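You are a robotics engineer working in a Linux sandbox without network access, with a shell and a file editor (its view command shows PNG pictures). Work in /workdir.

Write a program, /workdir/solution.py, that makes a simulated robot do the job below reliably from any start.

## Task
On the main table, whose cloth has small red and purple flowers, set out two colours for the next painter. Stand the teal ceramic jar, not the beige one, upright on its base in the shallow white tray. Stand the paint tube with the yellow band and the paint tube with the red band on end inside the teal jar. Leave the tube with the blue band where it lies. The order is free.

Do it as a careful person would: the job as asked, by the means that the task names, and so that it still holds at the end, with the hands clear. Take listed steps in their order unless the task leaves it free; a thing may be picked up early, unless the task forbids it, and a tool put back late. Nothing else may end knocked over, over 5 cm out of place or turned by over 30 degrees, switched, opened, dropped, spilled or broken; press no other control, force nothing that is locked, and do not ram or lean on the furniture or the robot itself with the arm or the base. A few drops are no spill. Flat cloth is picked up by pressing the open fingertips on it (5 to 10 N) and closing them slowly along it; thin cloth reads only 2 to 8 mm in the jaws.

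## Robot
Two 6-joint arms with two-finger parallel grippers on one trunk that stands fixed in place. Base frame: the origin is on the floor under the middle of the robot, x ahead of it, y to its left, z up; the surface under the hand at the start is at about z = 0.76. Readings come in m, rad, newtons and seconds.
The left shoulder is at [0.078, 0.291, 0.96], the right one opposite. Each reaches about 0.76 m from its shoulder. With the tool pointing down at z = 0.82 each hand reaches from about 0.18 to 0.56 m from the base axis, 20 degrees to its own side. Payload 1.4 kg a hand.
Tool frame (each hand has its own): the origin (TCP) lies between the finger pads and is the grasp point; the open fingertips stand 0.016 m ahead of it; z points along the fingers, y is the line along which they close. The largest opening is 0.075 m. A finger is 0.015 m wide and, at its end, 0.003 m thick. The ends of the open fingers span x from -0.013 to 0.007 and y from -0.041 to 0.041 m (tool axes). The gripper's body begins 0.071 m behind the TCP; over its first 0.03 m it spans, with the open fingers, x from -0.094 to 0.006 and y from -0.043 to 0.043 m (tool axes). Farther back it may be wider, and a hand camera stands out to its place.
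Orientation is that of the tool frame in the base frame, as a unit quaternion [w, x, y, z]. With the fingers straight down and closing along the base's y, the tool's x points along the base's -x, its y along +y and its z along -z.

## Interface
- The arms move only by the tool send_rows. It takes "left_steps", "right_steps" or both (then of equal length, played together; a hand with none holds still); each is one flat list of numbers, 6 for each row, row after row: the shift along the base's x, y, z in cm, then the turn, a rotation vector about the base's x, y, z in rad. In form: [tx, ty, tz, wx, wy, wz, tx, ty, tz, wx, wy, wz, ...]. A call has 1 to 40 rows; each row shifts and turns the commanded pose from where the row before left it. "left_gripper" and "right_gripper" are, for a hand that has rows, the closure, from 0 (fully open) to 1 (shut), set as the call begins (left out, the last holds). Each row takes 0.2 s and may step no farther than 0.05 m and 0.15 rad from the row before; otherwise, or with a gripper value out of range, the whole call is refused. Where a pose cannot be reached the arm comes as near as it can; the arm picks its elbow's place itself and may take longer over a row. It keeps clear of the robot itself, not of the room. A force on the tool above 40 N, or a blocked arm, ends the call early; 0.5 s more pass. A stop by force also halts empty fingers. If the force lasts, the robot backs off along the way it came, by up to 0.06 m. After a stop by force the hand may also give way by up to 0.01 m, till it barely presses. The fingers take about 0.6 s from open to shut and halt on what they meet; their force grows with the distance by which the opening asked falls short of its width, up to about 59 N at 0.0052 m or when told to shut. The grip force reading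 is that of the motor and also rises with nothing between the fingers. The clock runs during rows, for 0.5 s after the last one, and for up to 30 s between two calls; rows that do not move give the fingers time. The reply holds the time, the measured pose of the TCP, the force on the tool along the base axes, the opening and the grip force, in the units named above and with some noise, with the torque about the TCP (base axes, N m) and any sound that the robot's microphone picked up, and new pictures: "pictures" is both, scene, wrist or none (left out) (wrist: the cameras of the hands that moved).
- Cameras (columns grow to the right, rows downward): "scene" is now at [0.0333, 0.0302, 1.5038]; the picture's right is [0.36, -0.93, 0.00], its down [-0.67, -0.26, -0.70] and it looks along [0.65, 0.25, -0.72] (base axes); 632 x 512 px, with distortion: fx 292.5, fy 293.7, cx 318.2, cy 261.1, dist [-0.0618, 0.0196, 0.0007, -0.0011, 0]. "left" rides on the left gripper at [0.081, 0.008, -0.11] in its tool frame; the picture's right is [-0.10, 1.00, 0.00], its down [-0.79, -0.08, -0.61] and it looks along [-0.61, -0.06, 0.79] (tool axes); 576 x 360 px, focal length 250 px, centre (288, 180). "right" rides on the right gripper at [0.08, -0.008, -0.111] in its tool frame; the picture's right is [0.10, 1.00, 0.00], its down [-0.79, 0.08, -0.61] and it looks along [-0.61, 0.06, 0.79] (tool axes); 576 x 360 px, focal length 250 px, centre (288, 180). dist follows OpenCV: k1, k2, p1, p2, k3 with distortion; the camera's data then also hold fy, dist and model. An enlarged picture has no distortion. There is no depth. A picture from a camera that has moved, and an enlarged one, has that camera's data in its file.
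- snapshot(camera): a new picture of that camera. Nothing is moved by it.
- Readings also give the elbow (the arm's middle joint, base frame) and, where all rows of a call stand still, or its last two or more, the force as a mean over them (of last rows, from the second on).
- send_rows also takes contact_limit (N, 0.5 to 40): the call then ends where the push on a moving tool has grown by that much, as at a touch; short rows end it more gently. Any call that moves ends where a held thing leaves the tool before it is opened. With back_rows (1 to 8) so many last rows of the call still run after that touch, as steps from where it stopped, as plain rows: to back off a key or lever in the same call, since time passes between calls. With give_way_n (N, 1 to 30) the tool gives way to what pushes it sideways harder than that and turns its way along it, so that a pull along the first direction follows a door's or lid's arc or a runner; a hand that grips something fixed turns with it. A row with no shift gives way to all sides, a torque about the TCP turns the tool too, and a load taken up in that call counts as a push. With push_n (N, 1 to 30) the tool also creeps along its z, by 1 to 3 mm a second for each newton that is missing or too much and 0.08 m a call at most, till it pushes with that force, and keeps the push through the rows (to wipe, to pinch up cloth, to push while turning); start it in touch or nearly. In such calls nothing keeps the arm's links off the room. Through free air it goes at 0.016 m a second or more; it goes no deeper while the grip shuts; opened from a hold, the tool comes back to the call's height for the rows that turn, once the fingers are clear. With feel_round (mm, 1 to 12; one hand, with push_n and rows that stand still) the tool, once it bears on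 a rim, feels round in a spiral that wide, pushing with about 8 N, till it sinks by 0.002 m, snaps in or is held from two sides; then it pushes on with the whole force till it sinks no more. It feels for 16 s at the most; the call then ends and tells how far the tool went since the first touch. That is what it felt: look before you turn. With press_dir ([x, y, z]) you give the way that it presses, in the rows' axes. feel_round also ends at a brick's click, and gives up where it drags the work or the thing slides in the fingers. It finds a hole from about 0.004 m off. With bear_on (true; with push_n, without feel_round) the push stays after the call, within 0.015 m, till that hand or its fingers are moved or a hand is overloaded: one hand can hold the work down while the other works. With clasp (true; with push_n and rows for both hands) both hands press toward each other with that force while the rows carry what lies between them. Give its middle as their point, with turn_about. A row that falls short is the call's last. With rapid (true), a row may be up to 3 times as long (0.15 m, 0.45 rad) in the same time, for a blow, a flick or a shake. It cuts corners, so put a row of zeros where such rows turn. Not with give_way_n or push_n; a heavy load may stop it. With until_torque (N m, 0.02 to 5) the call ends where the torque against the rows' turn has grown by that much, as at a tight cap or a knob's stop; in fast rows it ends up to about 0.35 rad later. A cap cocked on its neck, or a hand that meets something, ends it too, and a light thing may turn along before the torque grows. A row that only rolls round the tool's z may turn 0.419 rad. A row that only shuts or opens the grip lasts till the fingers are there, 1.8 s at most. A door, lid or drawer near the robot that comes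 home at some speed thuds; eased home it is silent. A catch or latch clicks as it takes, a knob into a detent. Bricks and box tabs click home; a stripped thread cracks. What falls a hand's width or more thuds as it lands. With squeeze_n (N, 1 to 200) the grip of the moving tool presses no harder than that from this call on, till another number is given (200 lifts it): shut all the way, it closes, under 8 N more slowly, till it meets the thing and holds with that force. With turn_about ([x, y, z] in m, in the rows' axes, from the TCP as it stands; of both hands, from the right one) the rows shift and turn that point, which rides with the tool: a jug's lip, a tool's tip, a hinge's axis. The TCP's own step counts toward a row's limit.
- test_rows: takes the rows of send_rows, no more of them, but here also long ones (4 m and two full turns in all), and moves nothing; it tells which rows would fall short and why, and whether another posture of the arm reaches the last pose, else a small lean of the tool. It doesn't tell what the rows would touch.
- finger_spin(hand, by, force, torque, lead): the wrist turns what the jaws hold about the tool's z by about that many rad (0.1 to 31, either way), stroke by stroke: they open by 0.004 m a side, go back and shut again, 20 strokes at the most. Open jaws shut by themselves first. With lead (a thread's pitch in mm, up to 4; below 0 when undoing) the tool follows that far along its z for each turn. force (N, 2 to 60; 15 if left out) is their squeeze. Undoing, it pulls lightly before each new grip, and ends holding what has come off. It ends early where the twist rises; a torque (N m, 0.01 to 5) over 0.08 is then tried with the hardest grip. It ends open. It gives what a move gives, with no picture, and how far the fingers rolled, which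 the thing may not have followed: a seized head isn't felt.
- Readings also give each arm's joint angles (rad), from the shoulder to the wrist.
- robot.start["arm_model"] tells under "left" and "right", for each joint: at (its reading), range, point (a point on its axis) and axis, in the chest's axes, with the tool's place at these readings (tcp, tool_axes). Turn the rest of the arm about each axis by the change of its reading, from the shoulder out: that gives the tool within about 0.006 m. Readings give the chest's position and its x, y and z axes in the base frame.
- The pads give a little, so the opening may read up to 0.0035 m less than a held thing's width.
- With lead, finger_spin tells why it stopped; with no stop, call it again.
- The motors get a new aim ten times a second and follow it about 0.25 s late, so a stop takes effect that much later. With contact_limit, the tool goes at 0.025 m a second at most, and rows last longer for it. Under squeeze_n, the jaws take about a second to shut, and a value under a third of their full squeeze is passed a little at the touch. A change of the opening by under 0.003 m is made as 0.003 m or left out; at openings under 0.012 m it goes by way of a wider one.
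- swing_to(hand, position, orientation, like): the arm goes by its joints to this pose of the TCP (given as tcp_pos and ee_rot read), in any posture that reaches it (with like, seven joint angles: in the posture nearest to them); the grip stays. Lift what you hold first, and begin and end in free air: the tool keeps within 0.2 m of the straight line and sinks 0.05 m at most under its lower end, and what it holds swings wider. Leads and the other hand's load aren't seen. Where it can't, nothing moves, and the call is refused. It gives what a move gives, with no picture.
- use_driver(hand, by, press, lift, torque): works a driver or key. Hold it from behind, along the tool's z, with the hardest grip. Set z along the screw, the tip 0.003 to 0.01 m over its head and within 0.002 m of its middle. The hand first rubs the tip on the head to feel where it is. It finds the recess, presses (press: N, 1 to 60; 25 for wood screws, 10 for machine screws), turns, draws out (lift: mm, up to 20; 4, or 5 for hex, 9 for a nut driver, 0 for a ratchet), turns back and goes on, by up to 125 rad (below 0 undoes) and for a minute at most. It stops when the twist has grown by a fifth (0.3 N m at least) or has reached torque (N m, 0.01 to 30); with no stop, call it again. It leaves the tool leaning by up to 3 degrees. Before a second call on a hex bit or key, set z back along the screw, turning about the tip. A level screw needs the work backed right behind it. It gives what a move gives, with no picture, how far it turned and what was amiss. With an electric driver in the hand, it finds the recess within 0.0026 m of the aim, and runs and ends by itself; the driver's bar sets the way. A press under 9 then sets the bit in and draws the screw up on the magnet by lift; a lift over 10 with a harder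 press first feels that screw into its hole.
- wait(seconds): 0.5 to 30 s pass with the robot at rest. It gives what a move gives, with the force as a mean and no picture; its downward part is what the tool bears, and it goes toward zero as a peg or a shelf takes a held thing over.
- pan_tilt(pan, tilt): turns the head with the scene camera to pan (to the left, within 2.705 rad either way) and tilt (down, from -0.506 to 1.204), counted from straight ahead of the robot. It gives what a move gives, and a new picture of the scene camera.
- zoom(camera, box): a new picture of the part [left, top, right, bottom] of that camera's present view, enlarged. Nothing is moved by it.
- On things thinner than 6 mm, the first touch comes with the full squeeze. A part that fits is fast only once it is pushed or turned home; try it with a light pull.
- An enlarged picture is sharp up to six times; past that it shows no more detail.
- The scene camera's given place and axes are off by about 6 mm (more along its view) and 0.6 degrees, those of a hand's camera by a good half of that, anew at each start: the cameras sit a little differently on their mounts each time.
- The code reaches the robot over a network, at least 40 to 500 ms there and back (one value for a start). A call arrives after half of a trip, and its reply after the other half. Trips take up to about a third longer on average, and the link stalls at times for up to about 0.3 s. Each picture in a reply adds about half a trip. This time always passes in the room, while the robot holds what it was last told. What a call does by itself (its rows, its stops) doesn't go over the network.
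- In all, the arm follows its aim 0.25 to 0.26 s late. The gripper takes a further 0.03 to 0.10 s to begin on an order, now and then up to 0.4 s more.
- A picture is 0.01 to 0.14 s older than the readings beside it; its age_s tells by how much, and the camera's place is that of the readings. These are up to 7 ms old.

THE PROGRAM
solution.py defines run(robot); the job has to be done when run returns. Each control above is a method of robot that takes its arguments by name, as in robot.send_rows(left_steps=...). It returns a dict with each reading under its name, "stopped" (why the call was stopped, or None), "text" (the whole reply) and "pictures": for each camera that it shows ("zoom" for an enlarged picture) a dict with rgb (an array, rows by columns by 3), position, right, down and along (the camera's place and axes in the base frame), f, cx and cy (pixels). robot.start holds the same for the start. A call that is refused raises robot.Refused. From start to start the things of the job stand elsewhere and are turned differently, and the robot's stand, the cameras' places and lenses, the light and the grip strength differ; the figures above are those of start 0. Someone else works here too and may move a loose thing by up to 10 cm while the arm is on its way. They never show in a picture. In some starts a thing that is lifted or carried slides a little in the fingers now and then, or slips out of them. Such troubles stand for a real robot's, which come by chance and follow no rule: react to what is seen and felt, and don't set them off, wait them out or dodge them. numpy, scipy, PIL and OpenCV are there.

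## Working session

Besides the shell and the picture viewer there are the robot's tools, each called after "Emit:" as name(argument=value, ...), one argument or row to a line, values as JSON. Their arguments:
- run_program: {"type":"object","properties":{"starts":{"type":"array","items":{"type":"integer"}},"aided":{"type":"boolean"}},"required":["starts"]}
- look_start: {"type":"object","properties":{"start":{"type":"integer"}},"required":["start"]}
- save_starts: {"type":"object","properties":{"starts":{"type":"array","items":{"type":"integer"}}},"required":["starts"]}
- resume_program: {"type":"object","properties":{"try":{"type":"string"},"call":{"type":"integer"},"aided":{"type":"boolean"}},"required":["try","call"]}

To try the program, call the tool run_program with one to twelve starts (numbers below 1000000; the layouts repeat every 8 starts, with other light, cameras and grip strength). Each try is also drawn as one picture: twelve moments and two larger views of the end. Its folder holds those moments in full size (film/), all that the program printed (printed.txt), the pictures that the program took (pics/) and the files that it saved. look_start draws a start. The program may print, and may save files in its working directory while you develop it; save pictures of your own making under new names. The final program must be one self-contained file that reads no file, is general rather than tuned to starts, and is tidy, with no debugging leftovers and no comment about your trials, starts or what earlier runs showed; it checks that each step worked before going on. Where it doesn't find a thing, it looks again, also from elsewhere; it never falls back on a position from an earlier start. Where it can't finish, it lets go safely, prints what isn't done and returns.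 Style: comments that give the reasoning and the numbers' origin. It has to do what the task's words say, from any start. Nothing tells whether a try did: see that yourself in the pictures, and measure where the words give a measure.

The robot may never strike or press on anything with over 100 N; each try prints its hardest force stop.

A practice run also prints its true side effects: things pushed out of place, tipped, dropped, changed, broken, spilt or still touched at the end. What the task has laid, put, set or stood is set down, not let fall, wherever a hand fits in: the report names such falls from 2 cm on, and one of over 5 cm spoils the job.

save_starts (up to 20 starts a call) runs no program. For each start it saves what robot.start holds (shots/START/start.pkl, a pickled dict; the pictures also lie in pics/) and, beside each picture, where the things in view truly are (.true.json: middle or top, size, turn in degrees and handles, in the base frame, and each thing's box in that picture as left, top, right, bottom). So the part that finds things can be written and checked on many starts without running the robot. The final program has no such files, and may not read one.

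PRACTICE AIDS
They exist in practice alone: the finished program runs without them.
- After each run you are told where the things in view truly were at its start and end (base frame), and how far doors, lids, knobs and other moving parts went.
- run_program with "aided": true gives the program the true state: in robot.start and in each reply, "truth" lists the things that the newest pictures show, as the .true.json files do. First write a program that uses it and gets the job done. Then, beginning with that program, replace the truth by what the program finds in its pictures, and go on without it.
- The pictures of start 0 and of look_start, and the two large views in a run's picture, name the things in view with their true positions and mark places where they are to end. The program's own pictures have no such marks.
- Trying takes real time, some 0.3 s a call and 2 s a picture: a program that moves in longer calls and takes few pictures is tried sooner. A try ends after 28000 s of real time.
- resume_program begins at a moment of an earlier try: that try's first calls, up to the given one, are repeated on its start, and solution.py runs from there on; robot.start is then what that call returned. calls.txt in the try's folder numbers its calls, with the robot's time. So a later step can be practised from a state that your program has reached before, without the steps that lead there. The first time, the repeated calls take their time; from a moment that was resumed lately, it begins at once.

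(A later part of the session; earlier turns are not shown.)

View /workdir/m47.png

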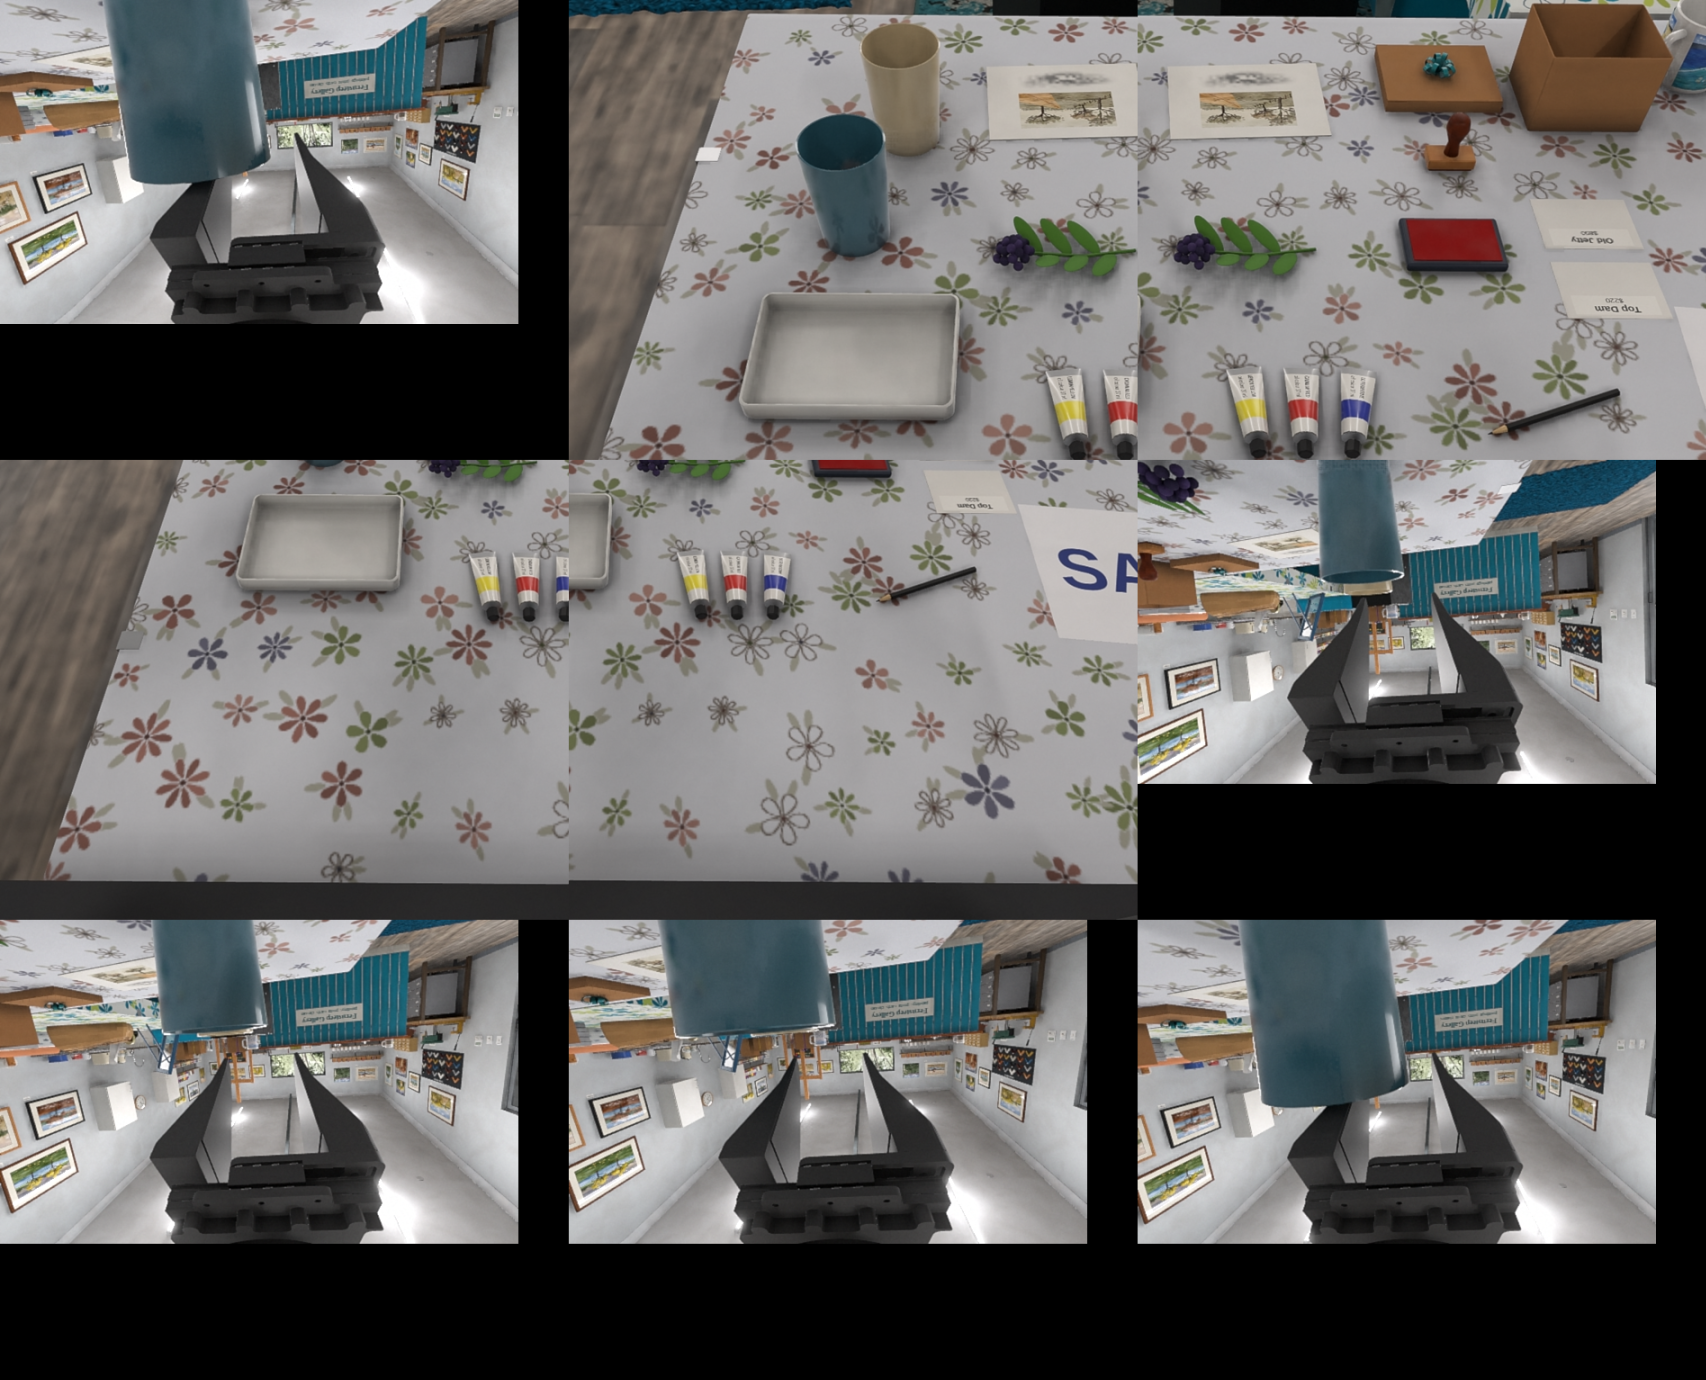

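```bash
cd /workdir && wc -l src/*.py && cat src/a_base.py src/d_arm.py
```

```text
   84 src/a_base.py
  165 src/b_view.py
  310 src/c_things.py
  408 src/d_arm.py
  683 src/e_job.py
   45 src/z_dev.py
 1695 total
import copy
import itertools

import cv2
import numpy as np
from scipy.ndimage import grey_closing
from scipy.optimize import least_squares
from scipy.spatial import cKDTree
from scipy.spatial.transform import Rotation

TABLE = 0.76                      # height of the cloth, from the robot's data sheet
UP = np.array([0.0, 0.0, 1.0])
HANDS = ("left", "right")
deg = np.radians
norm = np.linalg.norm


class Retry(Exception):
    """A step did not work out; the table is looked at afresh before another go."""


# ---------------------------------------------------------------- geometry

def unit(v):
    return np.asarray(v, float) / norm(v)


def turn(rotvec):
    return cv2.Rodrigues(np.asarray(rotvec, float))[0]


def rotvec(R):
    return Rotation.from_matrix(R).as_rotvec()


def heading(angle):
    return np.array([np.cos(angle), np.sin(angle), 0.0])


def bearing(v):
    return np.arctan2(v[1], v[0])


def aligning(direction, to):
    """The least turn that brings one direction onto another."""
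    return Rotation.align_vectors([to], [direction])[0].as_matrix()


class Pose:
    """A place p and axes R (columns). a @ b chains poses; a(points) maps points."""

    def __init__(self, p=(0, 0, 0), R=np.eye(3)):
        self.p, self.R = np.array(p, float), np.array(R, float)

    def __call__(self, points):
        return np.asarray(points, float) @ self.R.T + self.p

    def __matmul__(self, other):
        return Pose(self(other.p), self.R @ other.R)

    def inv(self):
        return Pose(-self.R.T @ self.p, self.R.T)

    def moved(self, shift, spin=(0, 0, 0)):
        return Pose(self.p + shift, turn(spin) @ self.R)

    def plus(self, step):
        return self.moved(step[:3], step[3:])

    def minus(self, other):
        """The shift and turn (base axes) that lead from other to this pose."""
        return np.r_[self.p - other.p, rotvec(self.R @ other.R.T)]


def tool_axes(azimuth, tilt, side=0.0):
    """Fingers down, swung by tilt towards azimuth and by side round that direction."""
    return turn(UP * azimuth) @ turn([side, 0, 0]) @ turn([0, -tilt, 0]) @ np.diag([-1.0, 1, -1])


def ring(radius, z, count=48):
    a = np.linspace(0, 2 * np.pi, count, endpoint=False)
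    return np.c_[radius * np.cos(a), radius * np.sin(a), np.full(count, z)]


# ---------------------------------------------------------------- the arms

OPEN = 0.075
TIP = np.array([0.001, 0, 0.016])         # middle of the fingers' ends, in the tool frame
TIP_CORNER = np.array([0.007, 0, 0.016])  # their corner on the camera's side


def finger_points(opening):
    """The fingers' edges in the tool frame, as enlarged side views show them.

    A finger is a wedge: straight on the camera's side, sloping at 45 degrees on the
    other, and a quarter of its length thick.
    """
    back = np.linspace(0, 0.075, 16)      # distance from the tip
    points = [np.c_[0.007 - across * (0.012 + back),
                    sign * (opening / 2 + outer * (0.0025 + 0.25 * back)), TIP[2] - back]
              for across in np.linspace(0, 1, 5) for outer in (0, 1) for sign in (-1, 1)]
    return np.vstack(points)


def body_points():
    """The gripper's body, the wrist and the camera, in the tool frame."""
    boxes = (((-0.094, -0.043, -0.101), (0.006, 0.043, -0.071)),
             ((-0.125, -0.035, -0.2), (0.02, 0.035, -0.14)),
             ((0.0, -0.015, -0.125), (0.07, 0.015, -0.11)),
             ((0.066, -0.02, -0.125), (0.095, 0.02, -0.097)))
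    return np.vstack([list(itertools.product(*np.linspace(a, b, 5).T)) for a, b in boxes])


BODY = body_points()


def eased(rows):
    """Shares of a way that begin and end gently, and step no faster than `rows` even ones."""
    return (1 - np.cos(np.linspace(0, np.pi, int(rows * np.pi / 2) + 1)[1:])) / 2


class Arm:
    """One arm: its kinematics, and what is known of how far its readings are off."""

    JOINTS = [0, 1, 3, 4, 5, 6]     # the third of the seven readings is a dummy
    ELBOW = 2
    STIFFNESS = np.array([80, 80, 80, 10, 10, 10])     # N m a radian, by the sag under a load

    def __init__(self, start, side):
        self.side, self.sign = side, 1 if side == "left" else -1
        model = start["arm_model"][side]
        chest = Pose(start["chest position"], np.transpose(start["chest axes"]))
        self.zero = np.array(model["at"])[self.JOINTS]
        self.low, self.high = np.array(model["range"])[self.JOINTS].T
        # The forearm has a crook: the arm is straight where the elbow reads 0.24. Near
        # that, a millimetre of reach swings the joints about and the hand jumps.
        self.low[self.ELBOW] = 0.4
        self.axes = np.array([unit(chest.R @ model["axis"][j]) for j in self.JOINTS])
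        self.points = chest(model["point"])[self.JOINTS]
        self.home = chest @ Pose(model["tcp"],
                                 Rotation.from_matrix(np.transpose(model["tool_axes"])).as_matrix())
        self.sightings = []          # (joint angles, true pose minus reading)
        self.read(start)
        self.command = self.reading
        self.given_mount = self.reading.inv() @ View(start["pictures"][side]).pose
        self.mount = self.given_mount
        self.load = None             # the thing in the fingers ...
        self.hold = None             # ... its pose in the tool frame ...
        self.sure = False            # ... and whether that can be relied on

    def read(self, reply):
        w, x, y, z = reply[self.side + "_ee_rot"]
        self.reading = Pose(reply[self.side + "_tcp_pos"],
                            Rotation.from_quat([x, y, z, w]).as_matrix())
        self.q = np.array(reply[self.side + "_joint angles"])[self.JOINTS]
        self.width = reply[self.side + "_width"]
        self.grip_force = reply[self.side + "_finger_force"]

    def forward(self, q):
        """The tool's pose at joint angles q, and its Jacobian."""
        link, axes, points = Pose(), [], []
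        for axis, point, angle in zip(self.axes, self.points, q - self.zero):
            axes.append(link.R @ axis)
            points.append(link(point))
            R = turn(axis * angle)
            link = link @ Pose(point - R @ point, R)
        tool = link @ self.home
        return tool, np.c_[np.cross(axes, tool.p - np.array(points)), axes].T

    def inverse(self, pose, q=None):
        """The joint angles that come nearest to a pose, and how far short they fall."""
        if q is None:
            swing = (self.azimuth(pose.p) - self.azimuth(self.home.p)) * self.axes[0, 2]
            q = np.array([self.zero[0] + swing, 0.7, 1.4, 0.4, 1.57, 0.0])
        weight = np.array([1, 1, 1, 0.2, 0.2, 0.2])      # a radian counts as 0.2 m
        for _ in range(60):
            tool, J = self.forward(q)
            miss, J = pose.minus(tool) * weight, J * weight[:, None]
            if norm(miss) < 1e-4:
                break
            step = J.T @ np.linalg.solve(J @ J.T + (2e-5 + 0.02 * norm(miss)) * np.eye(6), miss)
            q = np.clip(q + step * min(1, 0.5 / np.abs(step).max()),
                        self.low + 0.01, self.high - 0.01)
        return q, norm(miss)

    def azimuth(self, point):
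        return bearing(point - self.points[0])

    def distance(self, point):
        return norm((point - self.points[0])[:2])

    def reaches(self, pose, bend=0.6):
        """Whether the true pose can be taken, with enough bend of the elbow to correct it."""
        q, short = self.inverse(self.as_read(pose))
        return (short < 5e-4 and q[self.ELBOW] > bend
                and min((q - self.low).min(), (self.high - q).min()) > 0.06)

    def error_causes(self, q):
        """What each cause of error does to the tool's pose at q, at its usual size."""
        tool, J = self.forward(q)
        zero, one = np.zeros((3, 3)), np.eye(3)
        return np.hstack([
            J * [0.008, 0.008, 0.008, 0.012, 0.012, 0.012],         # joints' zeros
            J * J[2] * 0.03,                                        # sag, with gravity's lever
            np.vstack([tool.R, zero]) * 0.004, np.vstack([zero, tool.R]) * 0.05,   # the hand's seat
            np.vstack([one, zero]) * 0.01,                          # the map's shift ...
            np.r_[np.cross(UP, tool.p), UP][:, None] * 0.01])       # ... and turn

    def error(self, q):
        """True pose minus reading at q: a Gaussian process over all the sightings."""
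        if not self.sightings:
            return np.zeros(6)
        angles = np.array([s[0] for s in self.sightings] + [q])
        causes = np.vstack([self.error_causes(a) for a in angles])
        # What the causes leave over: 1.5 mm and 0.3 degrees, alike within half a radian.
        rest = np.diag(np.repeat([0.0015, 0.005], 3) ** 2)
        alike = np.exp(-((angles[:, None] - angles) ** 2).sum(2) / 0.5)
        cover = causes @ causes.T + np.kron(alike, rest)
        # The joints' play has changed since the older sightings: the last one counts most.
        noise = np.kron(np.diag([0.5] * (len(self.sightings) - 1) + [0.01]), rest)
        seen = np.concatenate([s[1] for s in self.sightings])
        return cover[-6:, :-6] @ np.linalg.solve(cover[:-6, :-6] + noise, seen)

    def sighted(self, camera, reading, q):
        """Takes note of where the hand's camera truly was at a reading."""
        error = (camera @ self.mount.inv()).minus(reading)
        # Sightings from nearly the same posture are replaced; the newest ten suffice.
        self.sightings = [s for s in self.sightings if norm(s[0] - q) > 0.15][-9:] + [(q, error)]

    def tool(self):
        """The tool's true pose."""
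        return self.reading.plus(self.error(self.q))

    def as_read(self, pose):
        """What the readings will say when the tool truly has this pose."""
        q = self.inverse(pose)[0]
        q = self.inverse(pose.plus(-self.error(q)), q)[0]      # the errors go by the read angles
        return pose.plus(-self.error(q))

    def opening(self, width):
        """The order that opens the fingers so far."""
        return {self.side + "_gripper": float(np.clip(1 - width / OPEN, 0, 1))}

    def aims(self):
        """The joint angles of the commanded pose."""
        return self.inverse(self.command, self.q)[0]

    def points_at_risk(self):
        """The hand and what it holds, in the tool frame."""
        load = [self.hold(self.load.surface()[::3])] if self.load else []
        return np.vstack([finger_points(self.width)[::2], BODY, *load])

    def take(self, thing):
        """Notes that the fingers hold a thing, which is where it was last seen."""
        self.load, self.hold, self.sure = thing, self.tool().inv() @ thing.pose, True

    def off_middle(self, tube):
        """How far a tube's axis passes from the middle between the pads, along their line."""
        pose = self.tool().inv() @ tube.pose
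        return pose([pose.inv()(TIP)[0], 0, 0])[1]

    def holds(self):
        """Whether the fingers press on something other than each other."""
        return self.width > 0.002 and self.grip_force > 0.8

    def fit_mount(self, views):
        """Shifts the camera's given mount so that the open fingertips lie where it sees them."""
        # The fingers stand still in the pictures; only they are dark in all of them.
        grey = np.max([view.rgb.max(2) for view in views], 0)
        view, rays = copy.copy(views[0]), []
        view.pose = self.mount
        for sign in (-1, 1):
            x, y = view.project([0, sign * OPEN / 2, TIP[2]]).astype(int) - 30
            crop = cv2.resize(grey[y:y + 90, x:x + 60], None, fx=4, fy=4,
                              interpolation=cv2.INTER_CUBIC)
            dark, light = np.percentile(crop, (8, 80))
            _, labels, stats, _ = cv2.connectedComponentsWithStats(
                (crop < 0.6 * dark + 0.4 * light).astype(np.uint8))
            rows, columns = np.nonzero(labels == 1 + np.argmax(stats[1:, cv2.CC_STAT_AREA]))
            rays.append(view.rays([x + (columns[rows < rows.min() + 8].mean() - 1.5) / 4,
                                   y + (rows.min() - 2) / 4]))
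        # The tips' middles are the opening and a finger's thickness apart: that gives the range.
        far = np.linalg.lstsq(np.c_[-rays[0], rays[1]], [0, OPEN + 0.004, 0], rcond=None)[0]
        seen = self.mount.p + (far[0] * rays[0] + far[1] * rays[1]) / 2
        # The camera sees the tips' corners; blur takes 1.5 mm off them.
        shift = TIP_CORNER - [0.0005, 0, 0.0015] - seen
        print("  mount", self.side, np.round(shift * 1000, 1))
        if norm(shift) < 0.025:       # five times the usual error: beyond it, a false sighting
            self.mount = self.mount.moved(shift)


class Body:
    """The robot's controls, in true poses: moves, grips and located pictures."""

    def __init__(self, robot, things):
        self.robot, self.things = robot, things
        self.arms = [Arm(robot.start, side) for side in HANDS]
        self.overview = View(robot.start["pictures"]["scene"])
        self.scene_error = np.zeros(6)
        self.cloth = None

    def note(self, reply):
        for arm in self.arms:
            arm.read(reply)
        return reply

    def play(self, paths, **options):
        """Sends the arms' commands through lists of poses. Returns why it stopped, if it did."""
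        length = max(map(len, paths.values()))
        rows = {arm: [] for arm in paths}
        for k in range(length):
            poses = {arm: path[min(k, len(path) - 1)] for arm, path in paths.items()}
            steps = {arm: pose.minus(arm.command) for arm, pose in poses.items()}
            # A row may step 0.05 m and 0.15 rad at the most.
            parts = 1 + int(max(max(norm(s[:3]) / 0.048, norm(s[3:]) / 0.145)
                                for s in steps.values()))
            for arm in paths:
                rows[arm] += [steps[arm] * [100, 100, 100, 1, 1, 1] / parts] * parts
                arm.command = poses[arm]
        for first in range(0, len(rows[arm]), 40):
            steps = {arm.side + "_steps": np.ravel(rows[arm][first:first + 40]).tolist()
                     for arm in paths}
            reply = self.note(self.robot.send_rows(**steps, **options))
            if reply["stopped"] or "out of reach" in reply["text"]:
                for arm in paths:
                    arm.command = arm.reading
                print("  stopped", reply["stopped"] or "out of reach")
                return reply["stopped"] or "out of reach"
        return None

    def move(self, paths, **options):
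        stopped = self.play(paths, **options)
        if stopped:
            raise Retry(f"a move ended early ({stopped})")

    def clearance(self, points, but=()):
        """The least distance from points to the things that lie or stand on the table."""
        but = [*but, *(arm.load for arm in self.arms)]
        others = [t.pose(t.surface()) for t in self.things if t.pose is not None and t not in but]
        if not others:
            return 0.1
        return min(cKDTree(np.vstack(others)).query(points, distance_upper_bound=0.1)[0].min(), 0.1)

    def route(self, arm, goal, step):
        """Rows that turn the joints evenly, in an arc as high as the things ask for.

        A straight line, instead, may run a joint into its end.
        """
        start, end = arm.aims(), arm.inverse(arm.as_read(goal))[0]
        midway, hand = (start + end) / 2, arm.points_at_risk()

        def poses(shares):
            return [arm.forward(start + (end - start) * k + 4 * k * (1 - k) * bulge)[0]
                    for k in shares]

        for lift in (0, 0.04, 0.08, 0.14):
            bulge = arm.inverse(arm.forward(midway)[0].moved(UP * lift), midway)[0] - midway
            fine = poses(np.linspace(0, 1, 21))
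            swept = [pose.plus(arm.error(midway))(hand) for pose in fine[::2]]
            gaps = [min(self.clearance(points), points[:, 2].min() - TABLE) for points in swept]
            # The hand trails its command by a centimetre or two.
            if min(gaps) > min(0.035, 0.9 * gaps[0], 0.9 * gaps[-1]):
                break
        print("  route", arm.side, lift, np.round([gaps[0], min(gaps), gaps[-1]], 3))
        rate = np.array([b.minus(a) for a, b in zip(fine, fine[1:])]) * 20
        # A row of `step` metres may turn by 3.5 times as many radians.
        rows = max(norm(rate[:, :3], axis=1).max(), norm(rate[:, 3:], axis=1).max() / 3.5) / step
        return poses(eased(rows + 1))

    def travel(self, goals, **options):
        """A long move through the air, of one arm or both; slower with a load."""
        self.move({arm: self.route(arm, goal, 0.025 if arm.load else 0.038)
                   for arm, goal in goals.items()}, **options)

    def line(self, arm, goal, step=0.012):
        """A straight move. The joints' aims keep their lead, which carries the load."""
        lead = arm.aims() - arm.q
        change = arm.as_read(goal).minus(arm.reading)
        rows = int(max(norm(change[:3]), norm(change[3:]) / 4) / step) + 1
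        path, start, q = [], arm.forward(arm.q)[0], arm.q
        for share in eased(rows):
            q = arm.inverse(start.plus(change * share), q)[0]
            path.append(arm.forward(np.clip(q + lead, arm.low, arm.high))[0])
        # A stretched arm swings on for about a second, by more than its readings show.
        self.move({arm: path + path[-1:] * (5 if q[arm.ELBOW] < 0.8 else 1)})

    def settle(self, arm, goal, within=0.002, step=0.012, tries=5):
        """A straight move, repeated till the joints' friction leaves it close enough."""
        for attempt in range(tries):
            miss = goal.minus(arm.tool())
            if norm(miss[:3]) < within and norm(miss[3:]) < deg(2.5):
                break
            # Later corrections are damped: a sticking joint breaks loose with a jump.
            self.line(arm, arm.tool().plus(miss * (0.7 if attempt else 1)), step)
        return norm(goal.p - arm.tool().p)

    def home_in(self, arm, aim, within, rounds=5):
        """Moves to the pose that aim() takes from a new picture, till one shows it reached.

        The joints have play, so the readings alone do not tell where a small move has ended.
        """
        for _ in range(rounds):
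            goal = aim()
            print("  off", (1000 * (arm.tool().p - goal.p)).round(1))
            if norm(goal.p - arm.tool().p) < within:
                return
            self.settle(arm, goal, 0.8 * within, 0.008)
        if norm(aim().p - arm.tool().p) > 2 * within:
            raise Retry("the hand does not get to its place")

    def rise(self, arm, height, step=0.012):
        """Lifts till the hand has truly risen: friction swallows up to 3 cm of a move."""
        goal = arm.tool().moved(UP * (height + 0.006))
        for _ in range(8):       # at full stretch the hand can rise only if it draws back, too
            if arm.inverse(arm.as_read(goal))[0][arm.ELBOW] < 0.8:
                goal = goal.moved(-0.005 * heading(arm.azimuth(goal.p)))
        for _ in range(5):
            if goal.p[2] - arm.tool().p[2] < 0.012:
                return
            self.line(arm, goal, step)
        raise Retry("the hand does not rise")

    def back_off(self, arm):
        """Draws the open fingers straight back from what lies between them."""
        self.line(arm, arm.tool().moved(-0.07 * arm.tool().R[:, 2]), 0.015)

    def bear(self, arm, weight):
        """Winds the soft joints up to carry a weight, or unwinds them, with the hand at rest."""
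        aims, lead = arm.aims(), arm.forward(arm.q)[1][2] * weight / arm.STIFFNESS
        self.move({arm: [arm.forward(np.clip(aims + lead * k, arm.low, arm.high))[0]
                         for k in np.linspace(0.2, 1, 5)]})

    def grip(self, arm, opening):
        """Sets the fingers' opening, standing still while they move (1.1 s at the worst)."""
        self.play({arm: [arm.command] * 3}, **arm.opening(opening))

    def pinch(self, arm, tube, width):
        """Closes on a tube of about that width till it is held with 4 to 8 N; it caves in at 12.

        The fingers move by whole millimetres, three at the least, and each past the touch adds
        3.5 N. Where they touch and end short of their order they take three more, whatever limit
        is set on the squeeze. So each try ends with a least step, of which only 2 mm are ordered.
        """
        for _ in range(6):
            self.grip(arm, width + 0.006)
            self.grip(arm, width + 0.003)
            self.grip(arm, arm.width - 0.002)
            print("  pinch", arm.width, arm.grip_force)
            if arm.grip_force > 4:
                arm.take(tube)
                arm.hold.p[1] -= arm.off_middle(tube)      # closing has centred it
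                return
            width = arm.width - (0.001 if arm.grip_force > 0.6 else 0.002)
        raise Retry(f"the fingers got no hold on the {tube.name}")

    def turn_head(self, pan, tilt):
        reply = self.note(self.robot.pan_tilt(pan=pan, tilt=tilt))
        self.overview = self.scene_view(reply["pictures"]["scene"])

    def scene_view(self, picture):
        view = View(picture)
        view.pose = view.pose.plus(self.scene_error)
        return view

    def enlarge(self, camera, whole, point, half):
        """An enlarged picture of the part within half metres of a point."""
        width, height = whole.size
        x = np.clip(half / whole.pixel_size(point), width / 12, width / 2 - 1)
        y = x * height / width
        u, v = np.clip(whole.project(point), (x, y), (width - x, height - y))
        box = [int(u - x), int(v - y), int(u + x), int(v + y)]
        return self.robot.zoom(camera=camera, box=box)["pictures"]["zoom"]

    def scene(self, point, half):
        return self.scene_view(self.enlarge("scene", self.overview, point, half))

    def hand_view(self, arm):
        """A picture from a hand's camera, located by the cloth where enough of it shows."""
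        view = View(self.robot.snapshot(camera=arm.side)["pictures"][arm.side])
        arm.reading = view.pose @ arm.given_mount.inv()      # newer than the last move's
        view.pose = arm.tool() @ arm.mount
        view.matches = self.cloth.locate(view)
        if view.matches:
            arm.sighted(view.pose, arm.reading, arm.q)
        return view

    def hand_closeup(self, arm, whole, point, half):
        view = View(self.enlarge(arm.side, whole, point, half))
        view.pose = whole.pose
        return view
```

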